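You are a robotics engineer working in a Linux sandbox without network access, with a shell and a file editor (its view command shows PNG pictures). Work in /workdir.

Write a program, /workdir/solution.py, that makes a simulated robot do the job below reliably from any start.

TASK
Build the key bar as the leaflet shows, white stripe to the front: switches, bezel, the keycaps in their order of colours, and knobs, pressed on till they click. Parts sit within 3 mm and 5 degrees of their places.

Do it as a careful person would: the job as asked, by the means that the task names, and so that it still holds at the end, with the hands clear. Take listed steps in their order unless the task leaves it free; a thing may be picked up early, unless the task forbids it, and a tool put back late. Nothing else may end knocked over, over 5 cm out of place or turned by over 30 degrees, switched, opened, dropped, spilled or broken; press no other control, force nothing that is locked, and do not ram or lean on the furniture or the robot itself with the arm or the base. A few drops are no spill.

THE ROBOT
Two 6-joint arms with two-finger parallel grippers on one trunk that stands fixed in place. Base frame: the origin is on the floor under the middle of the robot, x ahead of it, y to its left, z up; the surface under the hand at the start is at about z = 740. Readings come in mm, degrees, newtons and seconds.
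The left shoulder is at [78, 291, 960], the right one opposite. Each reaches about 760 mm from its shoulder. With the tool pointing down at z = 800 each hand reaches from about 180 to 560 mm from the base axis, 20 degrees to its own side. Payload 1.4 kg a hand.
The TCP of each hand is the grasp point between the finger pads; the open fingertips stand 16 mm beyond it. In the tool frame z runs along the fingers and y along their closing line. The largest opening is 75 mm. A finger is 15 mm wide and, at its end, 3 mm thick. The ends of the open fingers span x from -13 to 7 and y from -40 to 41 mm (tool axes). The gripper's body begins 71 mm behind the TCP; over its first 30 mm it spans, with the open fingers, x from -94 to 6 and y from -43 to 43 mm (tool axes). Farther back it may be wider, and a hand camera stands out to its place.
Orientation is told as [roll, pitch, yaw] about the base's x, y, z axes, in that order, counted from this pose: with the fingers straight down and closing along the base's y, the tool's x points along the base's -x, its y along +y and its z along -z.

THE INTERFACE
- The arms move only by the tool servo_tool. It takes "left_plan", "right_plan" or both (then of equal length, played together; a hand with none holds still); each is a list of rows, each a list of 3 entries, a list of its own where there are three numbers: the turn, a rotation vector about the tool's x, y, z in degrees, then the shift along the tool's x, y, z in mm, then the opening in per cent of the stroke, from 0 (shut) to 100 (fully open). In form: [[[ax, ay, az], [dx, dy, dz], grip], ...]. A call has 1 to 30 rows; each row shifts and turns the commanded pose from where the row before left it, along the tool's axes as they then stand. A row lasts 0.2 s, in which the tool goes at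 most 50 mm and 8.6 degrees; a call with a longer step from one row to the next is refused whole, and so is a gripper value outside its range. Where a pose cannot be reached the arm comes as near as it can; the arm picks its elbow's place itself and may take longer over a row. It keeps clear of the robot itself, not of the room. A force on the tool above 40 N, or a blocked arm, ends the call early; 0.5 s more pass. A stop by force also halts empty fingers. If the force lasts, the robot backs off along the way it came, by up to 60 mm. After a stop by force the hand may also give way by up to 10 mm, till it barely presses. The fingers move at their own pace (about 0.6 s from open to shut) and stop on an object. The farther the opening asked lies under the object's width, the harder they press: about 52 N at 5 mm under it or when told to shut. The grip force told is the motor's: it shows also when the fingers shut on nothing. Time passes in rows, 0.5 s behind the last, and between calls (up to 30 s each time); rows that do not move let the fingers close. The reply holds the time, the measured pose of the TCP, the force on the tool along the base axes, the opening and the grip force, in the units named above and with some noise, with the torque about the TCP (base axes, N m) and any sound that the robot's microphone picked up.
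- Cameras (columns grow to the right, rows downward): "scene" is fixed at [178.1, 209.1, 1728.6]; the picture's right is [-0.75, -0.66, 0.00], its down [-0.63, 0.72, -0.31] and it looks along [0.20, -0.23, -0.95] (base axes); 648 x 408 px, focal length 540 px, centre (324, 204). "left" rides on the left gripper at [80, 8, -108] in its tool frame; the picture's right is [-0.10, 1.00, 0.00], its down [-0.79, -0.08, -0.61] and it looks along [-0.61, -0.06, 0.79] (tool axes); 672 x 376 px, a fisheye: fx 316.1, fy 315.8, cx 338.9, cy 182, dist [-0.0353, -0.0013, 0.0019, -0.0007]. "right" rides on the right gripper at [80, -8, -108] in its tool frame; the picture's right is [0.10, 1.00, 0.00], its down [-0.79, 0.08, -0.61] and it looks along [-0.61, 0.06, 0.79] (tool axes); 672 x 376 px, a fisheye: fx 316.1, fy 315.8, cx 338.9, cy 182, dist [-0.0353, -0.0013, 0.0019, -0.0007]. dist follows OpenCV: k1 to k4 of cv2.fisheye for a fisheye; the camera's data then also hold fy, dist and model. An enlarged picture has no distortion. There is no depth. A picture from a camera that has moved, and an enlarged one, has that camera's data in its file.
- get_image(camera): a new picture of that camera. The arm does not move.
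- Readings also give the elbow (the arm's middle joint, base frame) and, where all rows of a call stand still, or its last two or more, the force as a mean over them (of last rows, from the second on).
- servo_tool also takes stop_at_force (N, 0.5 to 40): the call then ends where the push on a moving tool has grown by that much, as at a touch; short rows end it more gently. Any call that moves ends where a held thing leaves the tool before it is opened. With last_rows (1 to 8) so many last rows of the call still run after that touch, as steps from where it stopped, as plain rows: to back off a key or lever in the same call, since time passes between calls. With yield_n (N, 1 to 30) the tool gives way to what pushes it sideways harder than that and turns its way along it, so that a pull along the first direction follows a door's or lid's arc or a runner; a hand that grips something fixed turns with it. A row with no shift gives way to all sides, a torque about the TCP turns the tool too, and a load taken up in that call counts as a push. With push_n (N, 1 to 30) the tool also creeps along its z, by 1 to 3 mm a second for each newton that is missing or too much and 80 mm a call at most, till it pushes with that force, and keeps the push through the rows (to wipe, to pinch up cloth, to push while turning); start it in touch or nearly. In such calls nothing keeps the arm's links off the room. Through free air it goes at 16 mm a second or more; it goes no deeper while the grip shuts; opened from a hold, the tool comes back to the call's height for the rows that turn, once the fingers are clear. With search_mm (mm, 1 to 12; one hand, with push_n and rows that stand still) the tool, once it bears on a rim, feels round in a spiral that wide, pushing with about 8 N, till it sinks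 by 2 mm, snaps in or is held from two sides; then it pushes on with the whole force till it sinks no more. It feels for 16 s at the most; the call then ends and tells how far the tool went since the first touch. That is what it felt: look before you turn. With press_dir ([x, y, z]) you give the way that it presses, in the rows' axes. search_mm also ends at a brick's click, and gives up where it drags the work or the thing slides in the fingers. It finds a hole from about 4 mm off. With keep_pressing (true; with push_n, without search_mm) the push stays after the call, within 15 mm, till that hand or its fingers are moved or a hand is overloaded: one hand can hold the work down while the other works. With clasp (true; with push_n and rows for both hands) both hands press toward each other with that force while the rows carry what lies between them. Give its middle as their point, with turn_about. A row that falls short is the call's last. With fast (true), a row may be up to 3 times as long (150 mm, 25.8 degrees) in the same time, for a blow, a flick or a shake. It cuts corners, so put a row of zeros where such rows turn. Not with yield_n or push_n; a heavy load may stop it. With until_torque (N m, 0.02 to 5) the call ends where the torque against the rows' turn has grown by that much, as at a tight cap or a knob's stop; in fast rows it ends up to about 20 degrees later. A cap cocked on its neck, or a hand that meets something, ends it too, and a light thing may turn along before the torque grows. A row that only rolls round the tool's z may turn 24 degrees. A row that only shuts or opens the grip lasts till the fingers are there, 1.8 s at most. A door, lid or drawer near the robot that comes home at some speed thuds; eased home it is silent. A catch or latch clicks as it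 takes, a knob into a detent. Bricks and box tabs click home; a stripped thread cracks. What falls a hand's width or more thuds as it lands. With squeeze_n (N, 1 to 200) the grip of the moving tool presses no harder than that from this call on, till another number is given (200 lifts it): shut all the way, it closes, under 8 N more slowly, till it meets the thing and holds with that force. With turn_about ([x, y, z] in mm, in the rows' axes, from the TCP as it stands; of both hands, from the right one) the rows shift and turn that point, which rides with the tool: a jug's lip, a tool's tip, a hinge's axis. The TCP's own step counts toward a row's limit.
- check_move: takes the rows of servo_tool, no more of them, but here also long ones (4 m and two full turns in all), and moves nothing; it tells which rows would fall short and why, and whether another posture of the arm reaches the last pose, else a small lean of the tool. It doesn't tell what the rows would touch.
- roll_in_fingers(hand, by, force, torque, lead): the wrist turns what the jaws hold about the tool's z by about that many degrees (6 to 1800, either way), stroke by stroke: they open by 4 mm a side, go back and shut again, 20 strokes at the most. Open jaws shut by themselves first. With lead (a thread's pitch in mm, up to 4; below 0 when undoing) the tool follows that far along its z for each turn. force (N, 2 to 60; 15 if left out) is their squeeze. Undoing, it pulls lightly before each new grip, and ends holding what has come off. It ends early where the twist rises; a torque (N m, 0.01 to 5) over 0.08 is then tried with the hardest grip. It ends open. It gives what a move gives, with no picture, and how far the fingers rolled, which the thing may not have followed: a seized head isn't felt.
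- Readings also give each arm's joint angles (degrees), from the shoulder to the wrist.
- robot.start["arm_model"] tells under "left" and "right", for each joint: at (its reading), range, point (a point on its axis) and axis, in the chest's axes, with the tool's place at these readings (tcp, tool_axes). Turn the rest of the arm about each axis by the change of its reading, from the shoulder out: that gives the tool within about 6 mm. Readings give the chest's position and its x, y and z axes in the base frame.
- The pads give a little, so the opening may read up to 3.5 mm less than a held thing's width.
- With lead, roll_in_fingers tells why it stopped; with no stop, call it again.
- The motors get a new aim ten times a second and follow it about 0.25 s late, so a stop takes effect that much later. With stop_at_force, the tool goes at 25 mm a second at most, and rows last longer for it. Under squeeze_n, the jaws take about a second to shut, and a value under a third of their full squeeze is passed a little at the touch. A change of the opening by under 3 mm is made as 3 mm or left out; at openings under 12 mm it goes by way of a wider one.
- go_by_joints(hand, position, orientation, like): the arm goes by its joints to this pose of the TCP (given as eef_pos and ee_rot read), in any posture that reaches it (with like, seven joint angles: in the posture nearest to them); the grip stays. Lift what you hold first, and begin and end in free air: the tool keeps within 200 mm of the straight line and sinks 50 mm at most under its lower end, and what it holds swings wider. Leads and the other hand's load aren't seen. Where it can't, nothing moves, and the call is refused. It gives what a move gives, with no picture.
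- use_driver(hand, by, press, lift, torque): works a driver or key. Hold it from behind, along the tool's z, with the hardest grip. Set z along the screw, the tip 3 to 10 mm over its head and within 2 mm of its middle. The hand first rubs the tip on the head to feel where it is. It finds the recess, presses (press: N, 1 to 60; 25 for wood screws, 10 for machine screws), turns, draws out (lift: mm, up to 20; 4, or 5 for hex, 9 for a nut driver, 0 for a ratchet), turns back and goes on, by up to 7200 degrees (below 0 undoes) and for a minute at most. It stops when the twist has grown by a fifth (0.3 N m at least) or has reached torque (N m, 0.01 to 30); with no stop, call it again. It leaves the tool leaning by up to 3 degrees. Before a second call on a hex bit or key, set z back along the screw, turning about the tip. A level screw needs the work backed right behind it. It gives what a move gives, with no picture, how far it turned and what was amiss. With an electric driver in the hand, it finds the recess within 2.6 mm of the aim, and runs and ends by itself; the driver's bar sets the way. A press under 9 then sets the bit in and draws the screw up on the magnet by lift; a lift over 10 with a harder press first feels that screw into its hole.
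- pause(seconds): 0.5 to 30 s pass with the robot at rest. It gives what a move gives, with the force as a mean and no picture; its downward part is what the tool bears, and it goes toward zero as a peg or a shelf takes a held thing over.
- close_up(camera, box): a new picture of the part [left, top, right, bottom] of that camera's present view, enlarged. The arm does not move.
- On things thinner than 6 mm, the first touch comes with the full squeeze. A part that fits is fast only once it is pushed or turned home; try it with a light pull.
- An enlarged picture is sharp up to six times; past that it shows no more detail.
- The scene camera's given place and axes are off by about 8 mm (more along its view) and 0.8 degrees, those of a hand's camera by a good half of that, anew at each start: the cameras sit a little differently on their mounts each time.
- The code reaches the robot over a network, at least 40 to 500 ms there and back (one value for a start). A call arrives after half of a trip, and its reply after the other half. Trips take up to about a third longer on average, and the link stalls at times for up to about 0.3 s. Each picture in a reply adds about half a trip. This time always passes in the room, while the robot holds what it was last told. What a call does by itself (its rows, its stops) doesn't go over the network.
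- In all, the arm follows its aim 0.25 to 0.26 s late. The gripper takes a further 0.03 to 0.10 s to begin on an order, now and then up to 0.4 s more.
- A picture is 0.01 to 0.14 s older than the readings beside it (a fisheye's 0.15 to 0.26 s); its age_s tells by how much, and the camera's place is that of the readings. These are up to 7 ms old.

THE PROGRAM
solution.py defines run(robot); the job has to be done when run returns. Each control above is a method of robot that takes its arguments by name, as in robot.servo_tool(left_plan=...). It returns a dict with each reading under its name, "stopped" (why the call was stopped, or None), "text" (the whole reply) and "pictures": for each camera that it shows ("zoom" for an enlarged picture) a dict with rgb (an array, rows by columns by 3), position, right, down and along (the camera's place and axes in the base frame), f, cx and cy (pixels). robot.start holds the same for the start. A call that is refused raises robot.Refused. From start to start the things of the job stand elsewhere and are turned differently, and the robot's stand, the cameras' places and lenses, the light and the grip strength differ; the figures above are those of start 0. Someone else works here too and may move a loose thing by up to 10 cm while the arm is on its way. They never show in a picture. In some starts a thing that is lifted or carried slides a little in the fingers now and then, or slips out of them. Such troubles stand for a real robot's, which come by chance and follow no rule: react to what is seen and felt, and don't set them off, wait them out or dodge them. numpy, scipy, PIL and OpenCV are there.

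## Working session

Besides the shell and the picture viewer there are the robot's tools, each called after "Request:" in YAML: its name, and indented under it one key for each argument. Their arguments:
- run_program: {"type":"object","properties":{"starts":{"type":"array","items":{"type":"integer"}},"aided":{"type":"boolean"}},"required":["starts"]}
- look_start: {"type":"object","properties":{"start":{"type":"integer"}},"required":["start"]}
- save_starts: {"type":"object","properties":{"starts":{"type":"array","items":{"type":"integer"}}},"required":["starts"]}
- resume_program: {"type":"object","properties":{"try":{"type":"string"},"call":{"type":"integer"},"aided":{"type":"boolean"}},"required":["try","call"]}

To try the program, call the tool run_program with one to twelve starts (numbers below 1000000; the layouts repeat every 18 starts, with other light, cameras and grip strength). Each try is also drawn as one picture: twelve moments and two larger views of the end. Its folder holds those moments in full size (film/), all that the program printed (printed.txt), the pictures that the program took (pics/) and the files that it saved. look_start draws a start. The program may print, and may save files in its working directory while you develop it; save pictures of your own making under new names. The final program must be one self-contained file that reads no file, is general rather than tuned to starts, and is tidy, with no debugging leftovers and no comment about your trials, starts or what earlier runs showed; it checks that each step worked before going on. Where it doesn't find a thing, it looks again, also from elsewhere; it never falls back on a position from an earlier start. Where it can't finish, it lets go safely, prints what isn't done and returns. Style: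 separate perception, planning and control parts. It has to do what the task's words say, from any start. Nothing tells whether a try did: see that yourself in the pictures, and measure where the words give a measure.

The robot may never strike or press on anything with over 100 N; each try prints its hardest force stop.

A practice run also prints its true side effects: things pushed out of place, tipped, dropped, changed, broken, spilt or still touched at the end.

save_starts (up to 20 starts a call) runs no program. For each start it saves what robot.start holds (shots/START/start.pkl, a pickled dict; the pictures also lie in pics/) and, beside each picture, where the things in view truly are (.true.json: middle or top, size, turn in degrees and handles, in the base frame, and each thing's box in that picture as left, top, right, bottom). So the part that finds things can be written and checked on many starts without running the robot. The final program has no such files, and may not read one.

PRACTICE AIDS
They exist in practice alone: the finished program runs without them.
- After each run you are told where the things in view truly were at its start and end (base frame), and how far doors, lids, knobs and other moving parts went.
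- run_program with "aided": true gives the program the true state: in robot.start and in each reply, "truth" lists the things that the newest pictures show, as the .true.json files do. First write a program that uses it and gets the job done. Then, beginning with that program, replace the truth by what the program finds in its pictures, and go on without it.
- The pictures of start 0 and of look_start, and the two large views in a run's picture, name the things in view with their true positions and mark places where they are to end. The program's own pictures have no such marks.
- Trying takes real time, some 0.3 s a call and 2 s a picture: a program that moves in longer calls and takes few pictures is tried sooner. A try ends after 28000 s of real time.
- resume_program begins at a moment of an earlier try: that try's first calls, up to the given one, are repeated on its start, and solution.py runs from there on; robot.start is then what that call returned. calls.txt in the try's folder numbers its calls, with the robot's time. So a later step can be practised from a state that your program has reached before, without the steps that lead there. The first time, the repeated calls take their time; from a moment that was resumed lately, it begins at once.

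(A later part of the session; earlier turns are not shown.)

```bash
cd /workdir; cat src/f_kinematics.py src/g_planner.py
```

```text
# ======================================================================================
# Planning: the arms' kinematics and their calibration
# ======================================================================================

class Kinematics:
    """One arm: a turning base, three parallel joints, and a wrist that swings and rolls."""

    JOINTS = [0, 1, 3, 4, 5, 6]
    LEVEL = np.array([0.0, 0.0, 90.0, 0.0, 90.0, 0.0])
    STIFFNESS = np.radians([80.0, 80.0, 80.0, 10.0, 10.0, 10.0])

    def __init__(self, start, side):
        model = start["arm_model"][side]
        self.footing = np.eye(4)
        chest = make_pose(start["chest position"], from_axes(start["chest axes"]))
        self.limits = np.array(model["range"])[self.JOINTS]
        self.reference = np.array(model["at"])[self.JOINTS]
        self.points = carry(chest, np.array(model["point"])[self.JOINTS])
        self.axes = np.array([chest[:3, :3] @ unit(axis) for axis in np.array(model["axis"])[self.JOINTS]])
        self.tool = chest @ make_pose(model["tcp"], from_axes(model["tool_axes"]))
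        self.tool, self.points, self.axes = self.chain(self.LEVEL)
        self.reference = self.LEVEL
        self.base, shoulder, elbow, wrist, swing = self.points[:5]
        self.shoulder = np.array([shoulder[0] - self.base[0], shoulder[2]])
        self.upper_arm, self.forearm = norm(elbow - shoulder), norm(wrist - elbow)
        self.forearm_rise = np.arctan2(wrist[2] - elbow[2], wrist[0] - elbow[0])
        self.wrist_link = swing[0] - wrist[0]
        self.wrist_centre = carry(inverse(self.tool), [swing[0], swing[1], wrist[2]])
        self.signs = np.sign([self.axes[0, 2], self.axes[4, 2], self.axes[5, 0]])

    def chain(self, joints):
        """The tool's pose, and each joint's point and axis."""
        link, points, axes = self.footing, [], []
        for point, axis, angle in zip(self.points, self.axes, joints - self.reference):
            points.append(carry(link, point))
            axes.append(link[:3, :3] @ axis)
            spin = rotation(axis * angle)
            link = link @ make_pose(point - spin @ point, spin)
        return link @ self.tool, np.array(points), np.array(axes)

    def forward(self, joints):
        return self.chain(joints)[0]

    def solve(self, poses):
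        """Joint angles for one pose or an array of them, and the reach that is to spare (mm)."""
        poses = inverse(self.footing) @ np.asarray(poses)
        centre = poses[..., :3, :3] @ self.wrist_centre + poses[..., :3, 3]
        x, y = centre[..., 0] - self.base[0], centre[..., 1] - self.base[1]
        yaw = np.arctan2(y, x)
        turned = poses[..., :3, :3] @ self.tool[:3, :3].T
        cos, sin = np.cos(yaw)[..., None], np.sin(yaw)[..., None]
        ahead = cos * turned[..., 0, :] + sin * turned[..., 1, :]
        aside = cos * turned[..., 1, :] - sin * turned[..., 0, :]
        pitch = np.arctan2(-turned[..., 2, 0], ahead[..., 0])
        out = np.hypot(x, y) - self.shoulder[0] - self.wrist_link * np.cos(pitch)
        rise = centre[..., 2] - self.shoulder[1] + self.wrist_link * np.sin(pitch)
        longest = self.upper_arm + self.forearm - 2
        span = np.minimum(np.hypot(out, rise), longest)
        cosine = (span ** 2 - self.upper_arm ** 2 - self.forearm ** 2) / (2 * self.upper_arm * self.forearm)
        bend = np.arccos(np.clip(cosine, -1, 1))
        lean = np.arctan2(out, rise) - np.arctan2(self.forearm * np.sin(bend),
                                                  self.upper_arm + self.forearm * np.cos(bend))
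        elbow = bend + self.forearm_rise - np.pi / 2
        joints = np.stack([self.signs[0] * yaw, lean, elbow, pitch - lean - elbow,
                           self.signs[1] * np.arcsin(np.clip(aside[..., 0], -1, 1)),
                           self.signs[2] * np.arctan2(-aside[..., 2], aside[..., 1])], -1)
        return np.degrees(joints) + self.LEVEL, longest - np.hypot(out, rise)

    def room(self, poses):
        """How far each pose is from the nearest limit, in degrees of a joint or mm of reach."""
        joints, spare = self.solve(poses)
        to_limits = np.minimum(joints - self.limits[:, 0], self.limits[:, 1] - joints).min(-1)
        return np.minimum(to_limits, spare)

    def joints_for(self, poses):
        return self.solve(poses)[0]

    def yielding(self, joints, force, point=(0, 0, 16)):
        """How far the joints' aims have to lead for the tool to push with that force at that point."""
        tool, points, axes = self.chain(joints)
        return np.cross(axes, carry(tool, point) - points) @ np.asarray(force, float) / 1000 / self.STIFFNESS

    def station(self, radius, inward, height, tilt, roll):
        """A pose of the tool at that distance from the arm's base, swung inward and tilted outward."""
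        side = np.sign(self.base[1])
        return (shift(*self.base[:2]) @ turn(z=-side * inward) @ shift(radius, 0, height)
                @ turn(z=side * roll) @ POINTING_DOWN @ turn(y=-tilt))

    @staticmethod
    def vertical(pose, rise, pace=20.0):
        count = int(abs(rise) / pace) + 1
        return [shift(z=rise * step / count) @ pose for step in range(1, count + 1)] if abs(rise) > 1 else []

    def swing(self, first, last, pace=40.0):
        """Poses along an arc round the arm's base; what is level at both ends stays level."""
        ends = np.array([first[:3, 3], last[:3, 3]]) - self.base * (1, 1, 0)
        polar = np.array([(norm(end[:2]), bearing(end), end[2]) for end in ends])
        rolls = [wrapped(bearing(pose[:3, 1]) - 90 - angle) + angle for pose, angle in zip((first, last), polar[:, 1])]
        yaw = rolls[1] - rolls[0]
        lean = own_step(turn(z=yaw) @ first, last)[3:]
        count = int(max(norm(ends[1] - ends[0]), 6.5 * abs(yaw), 6.5 * norm(lean)) / pace) + 1
        poses = []
        for share in np.arange(1, count + 1) / count:
            radius, angle, height = polar[0] + share * (polar[1] - polar[0])
            position = carry(shift(*self.base[:2]) @ turn(z=angle), (radius, 0, height))
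            poses.append(make_pose(position, rotation(UP * yaw * share) @ first[:3, :3] @ rotation(lean * share)))
        return poses

    def route(self, start, end, points):
        """Poses along a way that rises till these points of the tool clear all parts, swings across, and sinks."""
        first, last = (shift(z=max(TRAVEL_HEIGHT - carry(pose, points)[:, 2].min(), 0)) @ pose for pose in (start, end))
        return (self.vertical(start, first[2, 3] - start[2, 3]) + self.swing(first, last)
                + self.vertical(last, end[2, 3] - last[2, 3]))


TRAVEL_HEIGHT = TABLE + 60


class Calibration:
    """Finds how each arm's joints and footing differ from their readings.

    It goes by the hand cameras' views of the things that are one of a kind and lie level at a known height.
    """

    EXPECTED = np.array([0, 0, 0, 0, 0, 0, 0, 0, 2, 0, -1.1])
    SPREAD = np.array([1, 1.5, 1.5, 2.5, 2.5, 2.5, 7, 4, 3, 0.4, 0.4])

    def __init__(self, hands, views):
        self.hands, self.views, self.marks = hands, views, {}
        rows = [self.row_for(index, sighting) for index, view in enumerate(views) for sighting in view.sightings
                if sighting.thing.upright and sighting.thing.kind not in (SWITCH, KNOB)]
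        if not rows:
            raise Setback("none of the parts is in view")
        self.view_index, self.mark_index, self.seen, self.weights = (np.array(column) for column in zip(*rows))

    def row_for(self, index, sighting):
        thing, eye = sighting.thing, self.views[index].picture.eye
        mark = self.marks.setdefault(thing.kind, thing.resting_pose(eye))
        apart = heading(mark) - heading(thing.pose)
        doubt = np.r_[(thing.middle - eye) * (0.003 if thing.kind.long else 0.015), 0, 0, 0]
        scatter = np.diag([1, 1, 1] + [0.3 if thing.kind.long else 3] * 3) ** 2
        covariance = 0.5 * np.linalg.inv(sighting.fit.information) + scatter + np.outer(doubt, doubt)
        return (index, list(self.marks).index(thing.kind), sighting.seen @ turn(z=apart - wrapped(apart, thing.kind.period)),
                np.linalg.inv(np.linalg.cholesky(covariance)))

    @staticmethod
    def footing(hand, errors):
        return make_pose(hand.model.base + errors[6:9], (*errors[9:], 0)) @ shift(*-hand.model.base)

    def split(self, values):
        errors, moves = np.split(values, [len(self.hands) * len(self.EXPECTED)])
        return dict(zip(self.hands, self.EXPECTED + self.SPREAD * errors.reshape(len(self.hands), -1))), moves.reshape(-1, 3)

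    def misfits(self, values):
        errors, moves = self.split(values)
        tools = np.array([self.footing(view.hand, errors[view.hand])
                          @ view.hand.model.forward(view.read_joints + errors[view.hand][:6]) for view in self.views])
        marks = np.array([moved(mark, np.array([x, y, 0, 0, 0, angle]))
                          for mark, (x, y, angle) in zip(self.marks.values(), moves)])
        steps = outer_step(marks[self.mark_index], tools[self.view_index] @ self.seen)
        return np.r_[values[:-moves.size], moves.ravel() / 200, (self.weights @ steps[..., None]).ravel()]

    def apply(self):
        values = np.zeros(len(self.hands) * len(self.EXPECTED) + 3 * len(self.marks))
        result = least_squares(self.misfits, values, loss="soft_l1", max_nfev=20)
        result = least_squares(self.misfits, result.x, loss="cauchy", f_scale=2, max_nfev=10)
        for hand, errors in self.split(result.x)[0].items():
            hand.offsets, hand.arm.footing = errors[:6], self.footing(hand, errors)
            log("calibration", hand.side, errors, len(self.seen), result.fun[-6 * len(self.seen):].reshape(-1, 6).std(0))  #DEV
# ======================================================================================
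# Planning: where to work, and how to take each part there
# ======================================================================================

TILTS = (0, 10, 20, 30, 40, 48, 55, -10, -20, -30)
FINGER_PLAY = 13.0
PAD = np.array([point for point in lattice(np.arange(-30, 8), [0], np.arange(-10, 17))
                if point[0] >= -4 - (16 - point[2]) * 0.89])


def grip_pose(x, angle, tilt, heights):
    """The tool in a level frame: the fingertips end at the lower height, and what touches has its middle at x."""
    tilted = POINTING_DOWN @ turn(y=-tilt)
    pad = carry(tilted, PAD)
    rise = heights[0] - pad[:, 2].min()
    middle = pad[pad[:, 2] + rise < heights[1], 0].mean()
    return shift(x) @ turn(z=angle) @ shift(-middle, 0, rise) @ tilted


def level_poses(xs, ys, yaws):
    """Poses on the table for all these places and turns."""
    places = lattice(xs, ys, [TABLE])
    poses = np.tile([turn(z=yaw) for yaw in yaws], (len(places), 1, 1))
    poses[:, :3, 3] = np.repeat(places, len(yaws), 0)
    return poses


def lying(shape, tip=0.0):
    """The shape tipped by that angle, with its middle over the origin and its lowest corner at the origin's height."""
    pose = turn(y=tip) @ shift(*-shape.middle)
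    return shift(z=-carry(pose, shape.corners)[:, 2].min()) @ pose


def spine_of(kind):
    """Points along the middle of a part, and how far it reaches from them."""
    return (lattice(np.linspace(-85, 85, 11), [0], [0]), 26.0) if kind.long else (np.zeros((1, 3)), 12.0)


@dataclass(eq=False)
class Grip:
    """One way to take a thing; `pose` is the tool's in the thing's level frame."""
    hand: "Hand"
    hold: Hold
    tilt: float
    pose: np.ndarray
    cost: float = 0.0

    @property
    def opening(self):
        return self.hold.width + FINGER_PLAY

    @property
    def final(self):
        return self.hold.final and abs(self.tilt) <= 20


@dataclass
class Move:
    """Take the thing with this grip and bring it to the goal; `last` tells whether that is its place."""
    cost: float
    grip: Grip
    goal: np.ndarray
    last: bool


class Planner:
    """Costs have no unit: setting a thing down to take it anew costs REGRIP, and what cannot be done is infinite."""

    REGRIP, MOVE_CASE = 3.0, 8.0
    SPOTS = (np.arange(270, 640, 22), np.arange(-420, 440, 22))

    def __init__(self, hands, scene):
        self.hands, self.scene = hands, scene

    def obstacles(self, *without):
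        """Two maps of heights: one that the gripper has to clear, and a roomier one that it should."""
        return [self.scene.heights(without, margin) for margin in (3, 8)]

    @staticmethod
    def reach_costs(hand, tools):
        room = hand.arm.room(tools)
        lifted = np.minimum(room, hand.arm.room(shift(z=30) @ tools))
        return np.where(room < 2, np.inf, 0.07 * np.maximum(25 - lifted, 0))

    def stance_costs(self, grip, tools, obstacles):
        costs = self.reach_costs(grip.hand, tools)
        able = np.isfinite(costs)
        points = carry_each(tools[able], gripper_points(grip.opening))
        cells = cells_of(points)
        for heights, price in zip(obstacles, (np.inf, 1.5)):
            costs[able] += np.where((points[..., 2] > heights[cells] + 0.3).all(1), 0, price)
        return costs

    def all_grips(self, holds, tilts):
        return [Grip(hand, hold, tilt, grip_pose(hold.x, angle, tilt, hold.heights), abs(tilt) / 25 + 0.5 * (hold.x != 0))
                for hold in holds for angle in hold.turns for tilt in tilts for hand in self.hands]

    def grips_for(self, thing):
        """The ways in which the thing can be taken where it lies, the best first."""
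        obstacles, frame = self.obstacles(thing), thing.frame
        grips = self.all_grips(thing.holds, TILTS)
        for grip in grips:
            grip.cost += self.stance_costs(grip, (frame @ grip.pose)[None], obstacles)[0]
        return sorted((grip for grip in grips if np.isfinite(grip.cost)), key=lambda grip: grip.cost)

    def allows(self, thing, grip):
        return np.isfinite(self.stance_costs(grip, (thing.frame @ grip.pose)[None], self.obstacles(thing))[0])

    def best_goal(self, kind, grip, place, obstacles):
        """The cost of the best way to hold a part in its place with the fingers across the bar, and its pose then."""
        turns = np.array([turn(z=angle) for angle in ([0] if kind is CASE else range(0, 360, kind.period))])
        askew = 1 - np.abs((turns @ grip.pose)[:, 1, 1])
        costs = self.stance_costs(grip, place @ turns @ grip.pose, obstacles) + np.where(askew < 0.2, 5 * askew, np.inf)
        return costs.min() + (grip.tilt / 11) ** 2, place @ turns[costs.argmin()]

    def passable(self, thing, move):
        """Whether the arm can swing the thing to the goal within its joints' limits and past the leaflet."""
        arm, held = move.grip.hand.arm, inverse(thing.frame @ move.grip.pose) @ thing.pose
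        cargo = carry(held, thing.shape.corners)
        tools = np.array(arm.route(thing.pose @ inverse(held), move.goal @ inverse(held), cargo))
        joints, points = arm.joints_for(tools), carry_each(tools, cargo)
        return (((joints > arm.limits[:, 0] - 2) & (joints < arm.limits[:, 1] + 2)).all()
                and (self.scene.fixtures[cells_of(points)] < np.maximum(points[..., 2] - 10, TRAVEL_HEIGHT - 20)).all())

    def direct_moves(self, thing, grips, place):
        obstacles, moves = self.obstacles(thing, self.scene.bar), []
        for grip in grips:
            if grip.final:
                cost, goal = self.best_goal(thing.kind, grip, place, obstacles)
                moves.append(Move(grip.cost + cost, grip, goal, True))
        return moves

    def free_spots(self, thing, place):
        """Level poses at which the thing has room on the mat, also with the case in the place it is to take."""
        spots = level_poses(*self.SPOTS, range(0, 360, 15))
        spine, radius = spine_of(thing.kind)
        room = self.scene.room_on_mat([thing])
        if thing.kind is not CASE:
            room = np.minimum(room, distances_to(footprint(carry(place, CASE.shape.corners))) - 10)
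        spare = room[cells_of(carry_each(spots, spine))].min(1) - radius
        return spots[spare > 14], 0.04 * np.maximum(36 - spare[spare > 14], 0)

    def onward_costs(self, thing, poses, place, obstacles):
        """What it would cost to take the thing upright from each pose to its place."""
        costs, at_place = np.full(len(poses), np.inf), self.obstacles(thing, self.scene.bar)
        holds = [Hold(hold.x, QUARTERS if len(hold.turns) > 4 else hold.turns, hold.width, hold.heights)
                 for hold in thing.kind.holds if hold.final]
        for grip in self.all_grips(holds, (0, 15)):
            placing = self.best_goal(thing.kind, grip, place, at_place)[0]
            if np.isfinite(placing):
                costs = np.minimum(costs, grip.cost + placing + self.stance_costs(grip, poses @ grip.pose, obstacles))
        return costs

    def staging_moves(self, thing, grips, place, case):
        """Moves that set the thing down where it is better to take; a tipped one is turned toward upright."""
        shape = thing.shape if thing.kind is CASE else thing.kind.shape
        obstacles, (spots, onward) = self.obstacles(thing), self.free_spots(thing, case)
        onward += np.minimum(self.onward_costs(thing, spots @ lying(shape), place, obstacles), 8 * self.REGRIP)
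        onward += self.REGRIP + np.linalg.norm(spots[:, :2, 3] - thing.middle[:2], axis=1) / 300
        tipped = tilt_of(thing.pose)
        tips = [0] if thing.upright else [0, 12, 24] if tipped < 120 else [thing.kind.tipped[0] + more for more in (0, 15)]
        moves = []
        for grip in grips[:12 if thing.upright else None]:
            tool = inverse(thing.pose) @ thing.frame @ grip.pose
            for tip in tips:
                goals = spots @ lying(shape, tip)
                costs = grip.cost + tip / 12 + onward + self.stance_costs(grip, goals @ tool, obstacles)
                moves += [Move(costs[index], grip, goals[index], False) for index in np.argsort(costs)[:8]]
        return moves

    def cheapest(self, thing, moves):
        ranked = sorted((move for move in moves if np.isfinite(move.cost)), key=lambda move: move.cost)
        return next((move for move in ranked if self.passable(thing, move)), None)

    def move_for(self, thing, place, enough):
        """The next move that brings the thing to its place; a direct one is taken if it costs less than enough."""
        grips = self.grips_for(thing)
        moves = self.direct_moves(thing, grips, place)
        move = self.cheapest(thing, moves)
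        if move is None or move.cost > enough:
            move = self.cheapest(thing, moves + self.staging_moves(thing, grips, place, self.scene.bar.pose))
        if move is None:
            raise Setback(f"no way was found to move the {thing.kind.name}")
        return move

    def move_aside(self, thing, case, grips=None):
        """A move that sets the thing down clear of that pose of the case."""
        seats = [seat.pose for seat in SEATS if seat.kind is thing.kind] or [shift()]
        move = self.cheapest(thing, self.staging_moves(thing, grips or self.grips_for(thing), case @ seats[0], case))
        if move is None:
            raise Setback(f"no place was found for the {thing.kind.name}")
        return move

    def handiest(self, kind, place):
        """The loose thing of this kind that is easiest to bring to the place."""
        things = [thing for thing in self.scene.loose if thing.kind is kind]
        if not things:
            raise Setback(f"the next {kind.name} was not found")
        return min(things, key=lambda thing: min(
            (move.cost for move in self.direct_moves(thing, self.grips_for(thing), place)), default=np.inf))

    def stance_over(self, place, height):
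        """A hand and its pose for the fingertips to stand that high over a place on the bar."""
        grips = self.all_grips([Hold(0, (0, 180), 0, (height, height + 1))], (0, 15))
        grip = min(grips, key=lambda grip: grip.cost + self.reach_costs(grip.hand, place @ grip.pose))
        return grip.hand, grip.pose

    def in_the_way(self, cases):
        """For each loose thing, which of these poses of the case it is in the way of."""
        spine, radius = spine_of(CASE)
        cells = cells_of(carry_each(cases, spine))
        return {thing: distances_to(footprint(thing.corners))[cells].min(1) < radius + 24 for thing in self.scene.loose}

    def fitting_costs(self, cases, seat):
        """What it would cost to fit the seat's part with the case in each of these poses."""
        takes = [grip for thing in self.scene.loose if thing.kind is seat.kind
                 for grip in self.grips_for(thing) if grip.final and grip.tilt == 0]
        hold = seat.kind.holds[0]
        costs = [self.reach_costs(grip.hand, cases @ seat.pose @ grip.pose)
                 + min([take.cost for take in takes if take.hand is grip.hand] + [self.REGRIP])
                 for grip in self.all_grips([Hold(0, (0, 180), hold.width, hold.heights)], [0])]
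        return np.min(costs, 0)

    def work_spot(self, seats):
        """Where the case should lie for these seats to be filled; None if it is best left where it is."""
        bar = self.scene.bar
        cases = level_poses(*(np.arange(line[0], line[-1], 10) for line in self.SPOTS), [STRIPE_TO_FRONT]) @ shift(z=CASE_HEIGHT)
        spine, radius = spine_of(CASE)
        spare = self.scene.room_on_mat(self.scene.things)[cells_of(carry_each(cases, spine))].min(1) - radius
        costs = self.MOVE_CASE + np.where(spare < 16, np.inf, 0.1 * np.maximum(36 - spare, 0))
        for thing, blocked in self.in_the_way(cases).items():
            costs += np.where(blocked, self.REGRIP if thing.support == TABLE and not thing.kind.long else np.inf, 0)
        grips = self.all_grips(CASE.holds[:1], [0])
        costs += np.min([self.reach_costs(grip.hand, cases @ grip.pose) for grip in grips], 0)
        cases = np.concatenate([cases, bar.pose[None]])
        costs = np.r_[costs, 0 if faces_front(bar.pose) else np.inf] + sum(self.fitting_costs(cases, seat) for seat in seats)
        log("work spot", P(cases[costs.argmin()]), costs.min().round(1), "stay", costs[-1].round(1))  #DEV
        if not np.isfinite(costs.min()):
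            raise Setback("no place was found to work at")
        return cases[costs.argmin()] if costs.min() < costs[-1] else None


def faces_front(case):
    return abs(wrapped(heading(case) - STRIPE_TO_FRONT)) < 4
```

```bash
cd /workdir; cat src/h_hand.py
```

```text
# ======================================================================================
# Control: one hand with its camera
# ======================================================================================

class Link:
    """The robot, its latest readings, and how often something was heard to snap home."""

    def __init__(self, robot):
        self.robot, self.readings, self.snaps = robot, robot.start, 0

    def call(self, name, **arguments):
        try:
            reply = getattr(self.robot, name)(**arguments)
        except self.robot.Refused as refusal:
            raise Setback(f"{name} was refused: {refusal}") from refusal
        self.readings = {**self.readings, **reply}
        sounds = " ".join(line for line in reply["text"].splitlines() if line.startswith("heard"))
        self.snaps += "snap" in sounds or "click" in sounds
        log_call(name, arguments, reply)  #DEV
        return reply


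class Hand:
    """Poses and joint angles are the true ones as far as known: the readings plus the calibrated offsets."""

    STROKE = 75.0
    DRAG = np.array([0.28, 0.7, 0.55, 0.5, 0.4, 0.5])
    SIDEWAYS = np.array([True, False, False, False, True, True])
    LOOSE = np.array([0, 0, 0, 0, 0.9, 0.7])
    RUN_UP = 24.0

    def __init__(self, link, side):
        start = link.robot.start
        self.link, self.side = link, side
        self.model, self.arm = Kinematics(start, side), Kinematics(start, side)
        self.offsets = np.zeros(6)
        self.command, self.opening, self.load = self.read_pose, self.STROKE, 0.0
        self.fisheye = Picture(start["pictures"][side])
        self.mount = inverse(self.read_pose) @ self.fisheye.pose
        self.trims = {True: np.zeros(3), False: np.zeros(3)}
        self.cargo = np.zeros((0, 3))

    def reading(self, name):
        return self.link.readings[f"{self.side}_{name}"]

    @property
    def read_pose(self):
        turned = Rotation.from_euler("xyz", self.reading("ee_rot"), degrees=True).as_matrix()
        return make_pose(self.reading("eef_pos"), turned) @ POINTING_DOWN

    @property
    def read_joints(self):
        return self.model.joints_for(self.read_pose)

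    @property
    def joints(self):
        return self.read_joints + self.offsets

    @property
    def pose(self):
        return self.arm.forward(self.joints)

    @property
    def width(self):
        return self.reading("gripper_width")

    @property
    def push(self):
        """How hard the tool bears down."""
        return self.reading("force")[2]

    @property
    def blockers(self):
        return [(gripper_shape(self.width), self.pose)]

    def look(self, point=None, size=None):
        """The camera's whole view, or an enlarged one of that size (mm) round the point."""
        self.fisheye.pose = self.pose @ self.mount
        if point is None:
            data = self.link.call("get_image", camera=self.side)["pictures"][self.side]
        else:
            half = np.clip(size * self.fisheye.scale_at(point) / 2, 30, 186)
            centre = np.clip(self.fisheye.project(point), half, self.fisheye.size - half)
            box = np.r_[centre - half, centre + half].round().astype(int).tolist()
            data = self.link.call("close_up", camera=self.side, box=box)["pictures"]["zoom"]
        return Picture(data, self.fisheye.pose)

    def align_camera(self):
        """Finds how the camera sits on the hand from its view of the open fingers; tells whether that worked."""
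        tool = self.pose
        fit = search_shape(self.look(tool[:3, 3], 125), gripper_shape(self.width), [tool],
                           prior_of((8, 8, 8), (0.5, 0.5, 0.5)), radius=10)
        log("camera", self.side, own_step(tool, fit.pose), round(fit.support, 2))  #DEV
        if fit.support > 0.6:
            self.mount = inverse(fit.pose) @ tool @ self.mount
        return fit.support > 0.6

    def rows_for(self, aims):
        """Rows that send the joints through these aims, one each unless the step is too long for that."""
        rows = []
        for aim in aims:
            leading = aim - self.offsets + self.arm.yielding(aim, self.load * UP)
            goal = self.model.forward(np.clip(leading, *(self.model.limits + (0.3, -0.3)).T))
            step = own_step(self.command, goal)
            for remaining in range(int(max(norm(step[:3]) / 45, norm(step[3:]) / 8)) + 1, 0, -1):
                step = own_step(self.command, goal) / remaining
                rows.append([step[3:].tolist(), step[:3].tolist(), 100 * self.opening / self.STROKE])
                self.command = self.command @ make_pose(step[:3], step[3:])
        return rows

    def send(self, rows, **options):
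        for first in range(0, len(rows), 30):
            before = self.command
            self.command = self.read_pose
            reply = self.link.call("servo_tool", **{f"{self.side}_plan": rows[first:first + 30]}, **options)
            if reply["stopped"] or "now the measured" in reply["text"]:
                self.command = self.read_pose
                lost = "left the tool" in reply["text"]
                raise (Setback if lost else Bump)(f"the {self.side} arm {reply['stopped']}")
            self.command = before

    def play(self, aims, **options):
        self.send(self.rows_for(aims), **options)

    def follow(self, poses, **options):
        """Goes through these poses, each joint leading by as much as its friction holds it back."""
        behind, lead, aims = self.joints, np.zeros(6), []
        for joints in self.arm.joints_for(poses):
            lead = np.clip(lead + joints - behind, -self.DRAG, self.DRAG)
            aims.append(joints + lead)
            behind = joints
        self.play(aims + aims[-1:], **options)

    def set_opening(self, opening, **options):
        """Moves the fingers alone; the joints' aims are first set where the joints stand, so that they stay."""
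        rows = self.rows_for([self.joints])
        self.opening = min(opening, self.STROKE)
        self.send(rows + [[[0, 0, 0], [0, 0, 0], 100 * self.opening / self.STROKE]], **options)

    def rise(self, height, pace=20.0, **options):
        """Straight up by that much, or as far as the arm reaches."""
        self.follow(self.arm.vertical(self.pose, height, pace), **options)

    def travel(self, target):
        """Goes to the target: up till the hand and its cargo clear all parts, across, and down."""
        self.follow(self.arm.route(self.pose, target, np.vstack([gripper_points(self.width), self.cargo])))

    def lower(self, target, to_touch, point=(0, 0, 16)):
        """Comes straight down on the target, and learns from how far that point of the tool misses.

        The way down is brisk, since slow joints stick and jump. The joints that act sideways are set
        before it, the wrist's only if they are well off; the base makes up for their rest.
        """
        now, spot, trim = self.joints, carry(target, point), self.trims[to_touch]
        outward = unit((spot - self.arm.base) * (1, 1, 0))
        axes = np.array([outward, np.cross(UP, outward), UP])
        aim = shift(*(trim @ axes)) @ target
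        goal = self.arm.joints_for(aim)
        kept = np.where(np.abs(now - goal) < self.LOOSE, now - goal, 0)
        aside = (carry(self.arm.forward(goal + kept), point) - carry(aim, point)) @ axes[1]
        kept[0] = -self.arm.signs[0] * np.degrees(aside / ((spot - self.arm.base) @ outward))
        wanted = goal + kept - now
        kick = self.SIDEWAYS * self.DRAG * np.sign(wanted) * (np.abs(wanted) > 0.04)
        way = [self.arm.joints_for(shift(z=height) @ aim) + kept for height in (self.RUN_UP, 16, 9, 4, 0)]
        lead = ~self.SIDEWAYS * self.DRAG * 0.7 * np.sign(way[-1] - way[0])
        ending = [self.arm.joints_for(shift(z=-4) @ aim) + kept + lead] if to_touch else [way[-1] + lead, way[-1]]
        self.play([now + way[0] - way[1] - lead, way[0] - lead + kick, way[0] - lead + kick]
                  + [joints + lead for joints in way] + ending)
        miss = axes @ (carry(self.pose, point) - spot)
        if to_touch:
            miss[2] = max(miss[2], 0) if self.push < 2.5 else -1.0 * (self.push > 9)
        trim[:] = np.clip(trim - 0.65 * np.clip(miss, -5, 5), -9, 9)

    def press(self, forces, point=(0, 0, 16), depth=0.0):
        """Sinks by the depth and pushes straight down, ever harder; tells whether something snapped home."""
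        snaps, force = self.link.snaps, 0.0
        if depth > 1:
            self.rise(-depth - 0.1, 4)
        joints = self.joints
        per_newton = self.arm.yielding(joints, -UP, point)
        for goal in forces:
            if self.link.snaps == snaps:
                self.play([joints + per_newton * push for push in (force / 2 + goal / 2, goal, goal)])
                force = goal
        self.play([joints + per_newton * push for push in (force / 2, 1.0)])
        return self.link.snaps > snaps
```

```bash
cd /workdir; cat src/i_job.py
```

```text
# ======================================================================================
# Control: looking over the table
# ======================================================================================

class Crew:
    """Both hands; one works while the other keeps out of the way."""

    # Stations: distance from the arm's base, swing inward, height, tilt outward, roll.
    PARK = (240, -15, 960, 0, 0)
    ROUNDS = ([(260, 15, 1000, 0, 0), (300, 38, 1000, 0, 30), (400, 32, 920, 10, -30),
               (380, 26, 1000, 10, 0), (460, 14, 1000, 20, 0), (300, 2, 1000, 0, 30)],
              [(380, 50, 1000, 10, 30), (460, 22, 1000, 20, 30), (520, 2, 930, 28, 0),
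               (380, -4, 1000, 10, 30), (220, -10, 1000, 0, 30)])

    def __init__(self, link):
        self.hands = [Hand(link, side) for side in ("left", "right")]
        self.afield, self.aligned, self.calibrated = set(self.hands), set(), False
        self.random = np.random.default_rng(0)

    def park(self, but=None):
        for hand in self.hands:
            if hand in self.afield and hand is not but:
                hand.travel(hand.arm.station(*self.PARK))
                self.afield.remove(hand)

    def take(self, hand):
        self.park(but=hand)
        self.afield.add(hand)
        return hand

    def align_cameras(self):
        for hand in self.hands:
            for station in [None] + self.ROUNDS[0]:
                if station and hand not in self.aligned:
                    self.take(hand).opening = hand.STROKE
                    hand.travel(hand.arm.station(*station))
                if hand not in self.aligned and hand.align_camera():
                    self.aligned.add(hand)

    def worth_a_look(self, hand, patch, wanted, views):
        """Whether the patch could be a wanted thing that has not been sighted often enough."""
        kind = patch.kinds[0]
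        sighted = [sighting for view in views if view.hand is hand or self.calibrated for sighting in view.sightings
                   if sighting.thing.kind in patch.kinds and sighting.fit.support > 0.7
                   and norm(sighting.thing.middle[:2] - patch.pose[:2, 3]) < 20]
        enough = 5 if kind is CASE else 2 if self.calibrated or kind is SWITCH else 3
        return len(sighted) < enough and any(kind in wanted for kind in patch.kinds)

    def observe(self, hand, fitted, views, thorough):
        """Takes a whole view, and recognises its patches in enlarged ones."""
        view = View(hand, hand.read_joints, hand.look(), gripper_shape(hand.width))
        shot("view", view.picture, (), (), True, tool=hand.pose, width=hand.width)  #DEV
        wanted, zooms = [CASE] + [seat.kind for seat in SEATS if seat not in fitted], []
        for patch in TopView(view.picture, hand.blockers).candidates(BEZEL not in wanted, thorough):
            if not self.worth_a_look(hand, patch, wanted, views):
                continue
            outline, long = carry(patch.pose, rectangle(*patch.size + 20, 0)), patch.kinds[0].long
            zoom = next((zoom for zoom in zooms if zoom.contains(zoom.project(outline)).all()), None)
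            if zoom is None:
                zoom = hand.look(patch.pose[:3, 3], patch.size[0] + 60 if long else 130)
                zooms += [] if long else [zoom]
            found = recognise(zoom, patch, bar_shape(fitted), hand.blockers)
            if found:
                thing, fit = found
                stripe = stripe_evidence(zoom, fit.pose, hand.blockers) if thing.kind is CASE else 0.0
                view.sightings.append(Sighting(thing, fit, inverse(hand.pose) @ fit.pose, stripe))
        return view

    def survey(self, fitted):
        """Looks from station after station till the case and all loose parts are found."""
        self.align_cameras()
        views = []
        for stations in self.ROUNDS:
            for hand in sorted(self.hands, key=lambda hand: hand not in self.afield):
                self.take(hand).opening = 0
                for station in stations:
                    elsewhere = self.random.uniform(-1, 0.5, 5) * (30, 8, 20, 0, 15) * self.calibrated
                    hand.travel(hand.arm.station(*station + elsewhere))
                    views.append(self.observe(hand, fitted, views, stations is self.ROUNDS[-1]))
            if not self.calibrated:
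                Calibration(self.hands, views).apply()
                self.calibrated = True
            scene = Scene(views)
            log_scene(scene)  #DEV
            wanted = [seat.kind for seat in SEATS if seat not in fitted]
            if scene.bar and all([thing.kind for thing in scene.loose].count(kind) >= wanted.count(kind) for kind in wanted):
                break
        if scene.bar is None:
            raise Setback("the case and its stripe were not found")
        return scene


# ======================================================================================
# Control: handling one thing
# ======================================================================================

def locate(hand, scene, thing, point, radius, others=()):
    """Measures a thing that should lie within that radius of where it was last seen."""
    picture = hand.look(point, 230 if thing.kind.long else 56 + 2 * radius)
    near = [other for other in scene.things if other is not thing and norm(other.middle - point) < 160]
    blockers = hand.blockers + list(others) + [(other.shape, other.pose) for other in near]
    fit = find_again(picture, thing, blockers, radius)
    log("   located", thing.kind.name, outer_step(thing.pose, fit.pose), round(fit.support, 2), round(fit.length))  #DEV
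    shot("locate", picture, [(thing.shape, fit.pose)], blockers, fit.support < 0.7, guess=thing.pose, kind=thing.kind.name)  #DEV
    if not convincing(fit, thing.kind):
        raise Setback(f"the {thing.kind.name} is not where it was")
    thing.pose = fit.pose
    return picture


class Handling:
    """One thing in one hand, from taking it to letting it go; `held` is its pose in the tool's frame."""

    PUSHES = (8, 14, 20, 26, 31)
    DITHER = [(0, 0)] * 4 + [(0.7, 0), (-0.7, 0), (0, 0.7), (0, -0.7)] * 2

    def __init__(self, scene, thing, grip):
        self.scene, self.thing, self.grip = scene, thing, grip
        self.hand, self.kind, self.held, self.expected = grip.hand, thing.kind, None, None

    @property
    def pose(self):
        return self.hand.pose @ self.held

    def reach(self, planner):
        """Brings the open fingers round the thing, guided by sight."""
        hand, thing, grip = self.hand, self.thing, self.grip
        hand.opening = grip.opening
        hand.travel(shift(z=32) @ thing.frame @ grip.pose)
        locate(hand, self.scene, thing, thing.middle + thing.frame[:3, 0] * grip.hold.x, 14)
        if not planner.allows(thing, grip):
            raise Setback(f"the {self.kind.name} cannot be taken as planned")
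        for _ in range(7):
            hand.lower(thing.frame @ grip.pose, False)
            locate(hand, self.scene, thing, thing.middle + thing.frame[:3, 0] * grip.hold.x, 3)
            miss = outer_step(thing.frame @ grip.pose, hand.pose)
            log("   pick miss", miss, hand.trims[False])  #DEV
            if norm(miss[:2]) < 2.3 and abs(miss[2]) < 1.4:
                return
        raise Setback(f"the fingers did not come round the {self.kind.name}")

    def lift(self):
        """Shuts the fingers, which squares the thing up between them, and lifts it."""
        hand, thing = self.hand, self.thing
        hand.set_opening(0, squeeze_n=45 if self.kind.long else 30)
        if abs(hand.width + 0.8 - self.grip.hold.width) > 2.3:
            raise Setback(f"the fingers shut at {hand.width:.1f} mm, not on the {self.kind.name}")
        x, _, z, _, lean, _ = own_step(hand.pose, thing.frame @ self.grip.pose)
        thing.shape = thing.shape if self.kind is CASE else self.kind.shape
        self.expected = make_pose((x, 0, z), (0, lean, 0)) @ inverse(thing.frame @ self.grip.pose) @ thing.pose
        self.held, hand.cargo = self.expected, carry(self.expected, thing.shape.corners)
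        hand.load = 3.0 if self.kind is CASE else 0.0
        hand.rise(32)
        self.check_hold()

    def check_hold(self, others=()):
        """Measures how the thing sits in the fingers, and gives the picture."""
        hand = self.hand
        if hand.width < self.grip.hold.width - 4:
            raise Setback(f"the {self.kind.name} has slipped from the fingers")
        picture = hand.look(carry(hand.pose, (0, 0, 16)), 240 if self.kind.long else 70)
        fit, slid = find_in_hand(picture, self.thing.shape, hand.pose, self.expected, hand.blockers + list(others))
        log("   held", own_step(self.expected, inverse(hand.pose) @ fit.pose), round(fit.support, 2), round(fit.length), "SLID" * slid)  #DEV
        shot("held", picture, [(self.thing.shape, fit.pose)], hand.blockers, fit.support < 0.6 or slid, tool=hand.pose, held=self.expected, kind=self.kind.name)  #DEV
        if fit.support < 0.3:
            raise Setback(f"the {self.kind.name} does not sit in the fingers as it should")
        self.held = inverse(hand.pose) @ fit.pose
        self.expected = self.held if slid else self.expected
        return picture

    def let_go(self):
        hand = self.hand
        self.held, hand.cargo, hand.load = None, hand.cargo[:0], 0.0
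        hand.set_opening(max(hand.width + 10, hand.opening))
        hand.rise(36)

    def land(self, goal):
        try:
            self.hand.lower(goal @ inverse(self.held), True, self.held[:3, 3])
        except Bump:
            self.hand.play([self.hand.joints])

    def set_down(self, goal):
        """Sets the thing down on the table and checks that it lies there."""
        hand, thing = self.hand, self.thing
        hand.travel(shift(z=30) @ goal @ inverse(self.held))
        self.check_hold()
        for _ in range(4):
            self.land(goal)
            log("   set down", outer_step(goal, self.pose), hand.push)  #DEV
            if self.pose[2, 3] - goal[2, 3] < (4 if hand.push > 4 else 0):
                break
        else:
            raise Setback(f"the {self.kind.name} did not come down on the table")
        thing.pose, thing.support = self.pose, TABLE
        if tilt_of(goal) < 30:
            thing.pose = shift(*thing.middle[:2], TABLE) @ turn(z=heading(thing.frame)) @ lying(thing.shape)
        self.let_go()
        locate(hand, self.scene, thing, thing.middle + thing.frame[:3, 0] * self.grip.hold.x, 9)

    def sight(self, place):
        """How far the held part is beside and above its place on the bar."""
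        bar = self.scene.bar
        picture = self.check_hold([(bar.shape, bar.pose)])
        blockers = self.hand.blockers + [(self.thing.shape, self.pose)]
        fit = fit_shape(picture, bar.shape, bar.pose, prior_of((2, 2, 1), (0.7, 0.7, 1)), blockers, 2.5)
        if fit.support > 0.5:
            bar.pose = fit.pose
        log("   bar", round(fit.support, 2), round(fit.length), "SIGHT", outer_step(place, inverse(bar.pose) @ self.pose), self.hand.trims[True])  #DEV
        shot("sight", picture, [(self.thing.shape, self.pose), (bar.shape, fit.pose)], self.hand.blockers)  #DEV
        return miss_of(self.kind, place, inverse(bar.pose) @ self.pose)

    def fit_on(self, place):
        """Lands the part on its place in the bar's frame till it is in, and presses it; tells whether it snapped."""
        hand, kind, bar = self.hand, self.kind, self.scene.bar
        hand.travel(bar.pose @ shift(0, -58 * kind.long, 42) @ place @ inverse(self.held))
        locate(hand, self.scene, bar, carry(bar.pose, place[:3, 3]), 22, [(self.thing.shape, self.pose)])
        self.sight(place)
        snaps = hand.link.snaps
        for dither in self.DITHER:
            self.land(bar.pose @ shift(*dither, kind.entry) @ place)
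            aside, height = self.sight(place)
            entered = aside < 2 and height < kind.perch - 1.8
            if hand.link.snaps == snaps and (entered or aside < 0.7 and height < kind.perch + 3):
                hand.press(self.PUSHES[:1] if kind is BEZEL else self.PUSHES, self.held[:3, 3],
                           height - kind.proud if kind.entry > kind.proud else 0)
                aside, height = self.sight(place)
            if hand.link.snaps > snaps or aside < 1.5 and height < kind.proud + 1.2:
                self.let_go()
                return hand.link.snaps > snaps
        raise Setback(f"the {kind.name} did not go on")


def miss_of(kind, place, pose):
    """How far a part at this pose is beside and above its place, at the worst."""
    points = lattice(SHAFTS if kind.long else [0], [0], [0])
    misses = carry(pose, points) - carry(place, points)
    return np.linalg.norm(misses[:, :2], axis=1).max(), misses[:, 2].max()


# ======================================================================================
# Control: the job
# ======================================================================================

class Job:
    """Fills the seats in the leaflet's order; after a setback it looks over the table again."""

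    SETBACKS_PER_STEP = 7

    def __init__(self, robot):
        self.crew = Crew(Link(robot))
        self.scene = self.planner = self.handling = None
        self.fitted, self.tried = [], set()

    @property
    def remaining(self):
        return [seat for seat in SEATS if seat not in self.fitted]

    def take(self, thing, grip):
        self.crew.take(grip.hand)
        log("TAKE", thing.kind.name, P(thing.pose), grip.hand.side, "x", grip.hold.x, "tilt", grip.tilt, "joints", grip.hand.arm.joints_for(thing.frame @ grip.pose))  #DEV
        self.handling = Handling(self.scene, thing, grip)
        self.handling.reach(self.planner)
        self.handling.lift()
        return self.handling

    def fetch(self, thing, place):
        """Takes the thing in a grip that can put it in the place, if need be after setting it down elsewhere."""
        for enough in (Planner.REGRIP, 20, 20, np.inf):
            move = self.planner.move_for(thing, place, enough)
            log("PLAN", round(move.cost, 1), "last" if move.last else "stage", P(move.goal))  #DEV
            handling = self.take(thing, move.grip)
            if move.last:
                return handling, move.goal
            handling.set_down(move.goal)
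        raise Setback(f"the {thing.kind.name} could not be taken in the right way")

    def arrange_case(self):
        """Lays the case with its stripe to the front where the hands can work on it."""
        bar, spot = self.scene.bar, self.planner.work_spot(self.remaining)
        if spot is None:
            return
        for thing, blocked in self.planner.in_the_way(spot[None]).items():
            if blocked[0]:
                move = self.planner.move_aside(thing, spot)
                self.take(thing, move.grip).set_down(move.goal)
        handling, goal = self.fetch(bar, spot)
        handling.set_down(goal)
        if not faces_front(bar.pose) or norm(bar.pose[:2, 3] - spot[:2, 3]) > 12:
            raise Setback("the case does not lie as it should")

    def inspect(self, hand, seat):
        """How high over the seat its part lies; None if it is not there."""
        bar = self.scene.bar
        place = bar.pose @ seat.pose
        part = Thing(seat.kind, seat.kind.sunk or seat.kind.shape, place, bar.pose[2, 3])
        picture = hand.look(part.middle, 240 if seat.kind.long else 80)
        rest = bar_shape([other for other in self.fitted if other is not seat])
        base = fit_shape(picture, rest, bar.pose, prior_of((2, 2, 1), (0.7, 0.7, 1)), hand.blockers + [(part.shape, place)], 2.5)
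        case = base.pose if base.support > 0.5 else bar.pose
        fit = fit_shape(picture, part.shape, case @ seat.pose, prior_of((0.5, 0.5, 2), (1, 1, 2)), hand.blockers + [(rest, case)])
        aside, height = miss_of(seat.kind, seat.pose, inverse(case) @ fit.pose)
        log("   inspect", seat.kind.name, outer_step(seat.pose, inverse(case) @ fit.pose), round(fit.support, 2), round(fit.length), "bar", round(base.support, 2))  #DEV
        shot("inspect", picture, [(part.shape, fit.pose), (rest, base.pose)], hand.blockers)  #DEV
        return height if fit.support > 0.5 and aside < 2 else None

    def hover_over(self, seat):
        """Brings a hand with shut fingers over the seat; gives it, and its pose on top of the part."""
        bar = self.scene.bar
        place = seat.pose @ shift(68 * (seat.kind is BEZEL))
        hand, stance = self.planner.stance_over(bar.pose @ place, seat.kind.shape.corners[:, 2].max())
        self.crew.take(hand).opening = 0
        hand.travel(shift(z=36) @ bar.pose @ place @ stance)
        locate(hand, self.scene, bar, carry(bar.pose, place[:3, 3]), 22)
        return hand, bar.pose @ place @ stance

    def push_home(self, seat):
        """Presses on the seat's part, if it is there, with shut fingers; tells whether it is home."""
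        hand, tool = self.hover_over(seat)
        height = self.inspect(hand, seat)
        if height is None:
            return False
        snaps = hand.link.snaps
        hand.lower(shift(z=height) @ tool, True)
        if hand.link.snaps == snaps:
            hand.press(Handling.PUSHES)
        hand.rise(36)
        height = self.inspect(hand, seat)
        return height is not None and (hand.link.snaps > snaps or height < 0.9)

    def install(self, seat):
        """Puts a part on the seat; tells whether it is home."""
        bar = self.scene.bar
        thing = self.planner.handiest(seat.kind, bar.pose @ seat.pose)
        handling, goal = self.fetch(thing, bar.pose @ seat.pose)
        self.tried.add(seat)
        snapped = handling.fit_on(inverse(bar.pose) @ goal)
        self.scene.loose.remove(thing)
        height = self.inspect(handling.hand, seat)
        return height is not None and (snapped or seat.kind is BEZEL and height < 1.5)

    def fill(self, seat):
        log("SEAT", SEATS.index(seat), seat.kind.name, self.crew.hands[0].link.readings["time_s"])  #DEV
        if not (seat in self.tried and self.push_home(seat) or self.install(seat) or self.push_home(seat)):
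            raise Setback(f"the {seat.kind.name} is not on its seat")
        self.fitted.append(seat)
        self.scene.bar.shape = bar_shape(self.fitted)

    def check_bar(self):
        """Looks at the finished bar once more; a part that is not on its seat is to be fitted again."""
        for seat in SEATS[len(SOCKETS) + 1:]:
            if self.inspect(self.hover_over(seat)[0], seat) is None:
                self.fitted.remove(seat)
                raise Setback(f"the {seat.kind.name} is not on its seat")
        if abs(wrapped(heading(self.scene.bar.pose) - STRIPE_TO_FRONT)) > 8:
            raise Setback("the bar has turned")

    def free_hands(self):
        """Sets down what is held, on a free spot or else right below, and lifts the hands clear."""
        handling, self.handling = self.handling, None
        if handling is None:
            return
        hand, thing = handling.hand, handling.thing
        if handling.held is not None and hand.width > 1.5:
            try:
                hand.rise(30)
                thing.pose = handling.pose
                grip = Grip(hand, handling.grip.hold, handling.grip.tilt, inverse(thing.frame) @ hand.pose)
                handling.set_down(self.planner.move_aside(thing, self.scene.bar.pose, [grip]).goal)
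            except Setback:
                if handling.held is not None:
                    with suppress(Bump):
                        hand.rise(TABLE - 3 - carry(hand.pose, hand.cargo)[:, 2].min(), 5, stop_at_force=8)
        handling.let_go()

    def work(self):
        self.scene = self.crew.survey(self.fitted)
        self.planner = Planner(self.crew.hands, self.scene)
        self.arrange_case()
        for seat in self.remaining:
            self.fill(seat)
        self.check_bar()

    def carry_out(self):
        """Works till the bar is built or one step has failed too often; tells whether it is built."""
        setbacks = [0] * (len(SEATS) + 1)
        while max(setbacks) < self.SETBACKS_PER_STEP:
            try:
                self.work()
                return True
            except Setback as setback:
                print(f"Setback: {setback}.")
                log("SETBACK", setback)  #DEV
                setbacks[len(self.fitted)] += 1
            with suppress(Setback):
                self.free_hands()
        return False


def run(robot):
    job = Job(robot)
    built = job.carry_out()
    with suppress(Setback):
        job.crew.park()
    if built:
        print("The key bar is built.")
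    else:
        print("Not done:", ", ".join(seat.kind.name for seat in job.remaining) or "the last check of the bar")
```

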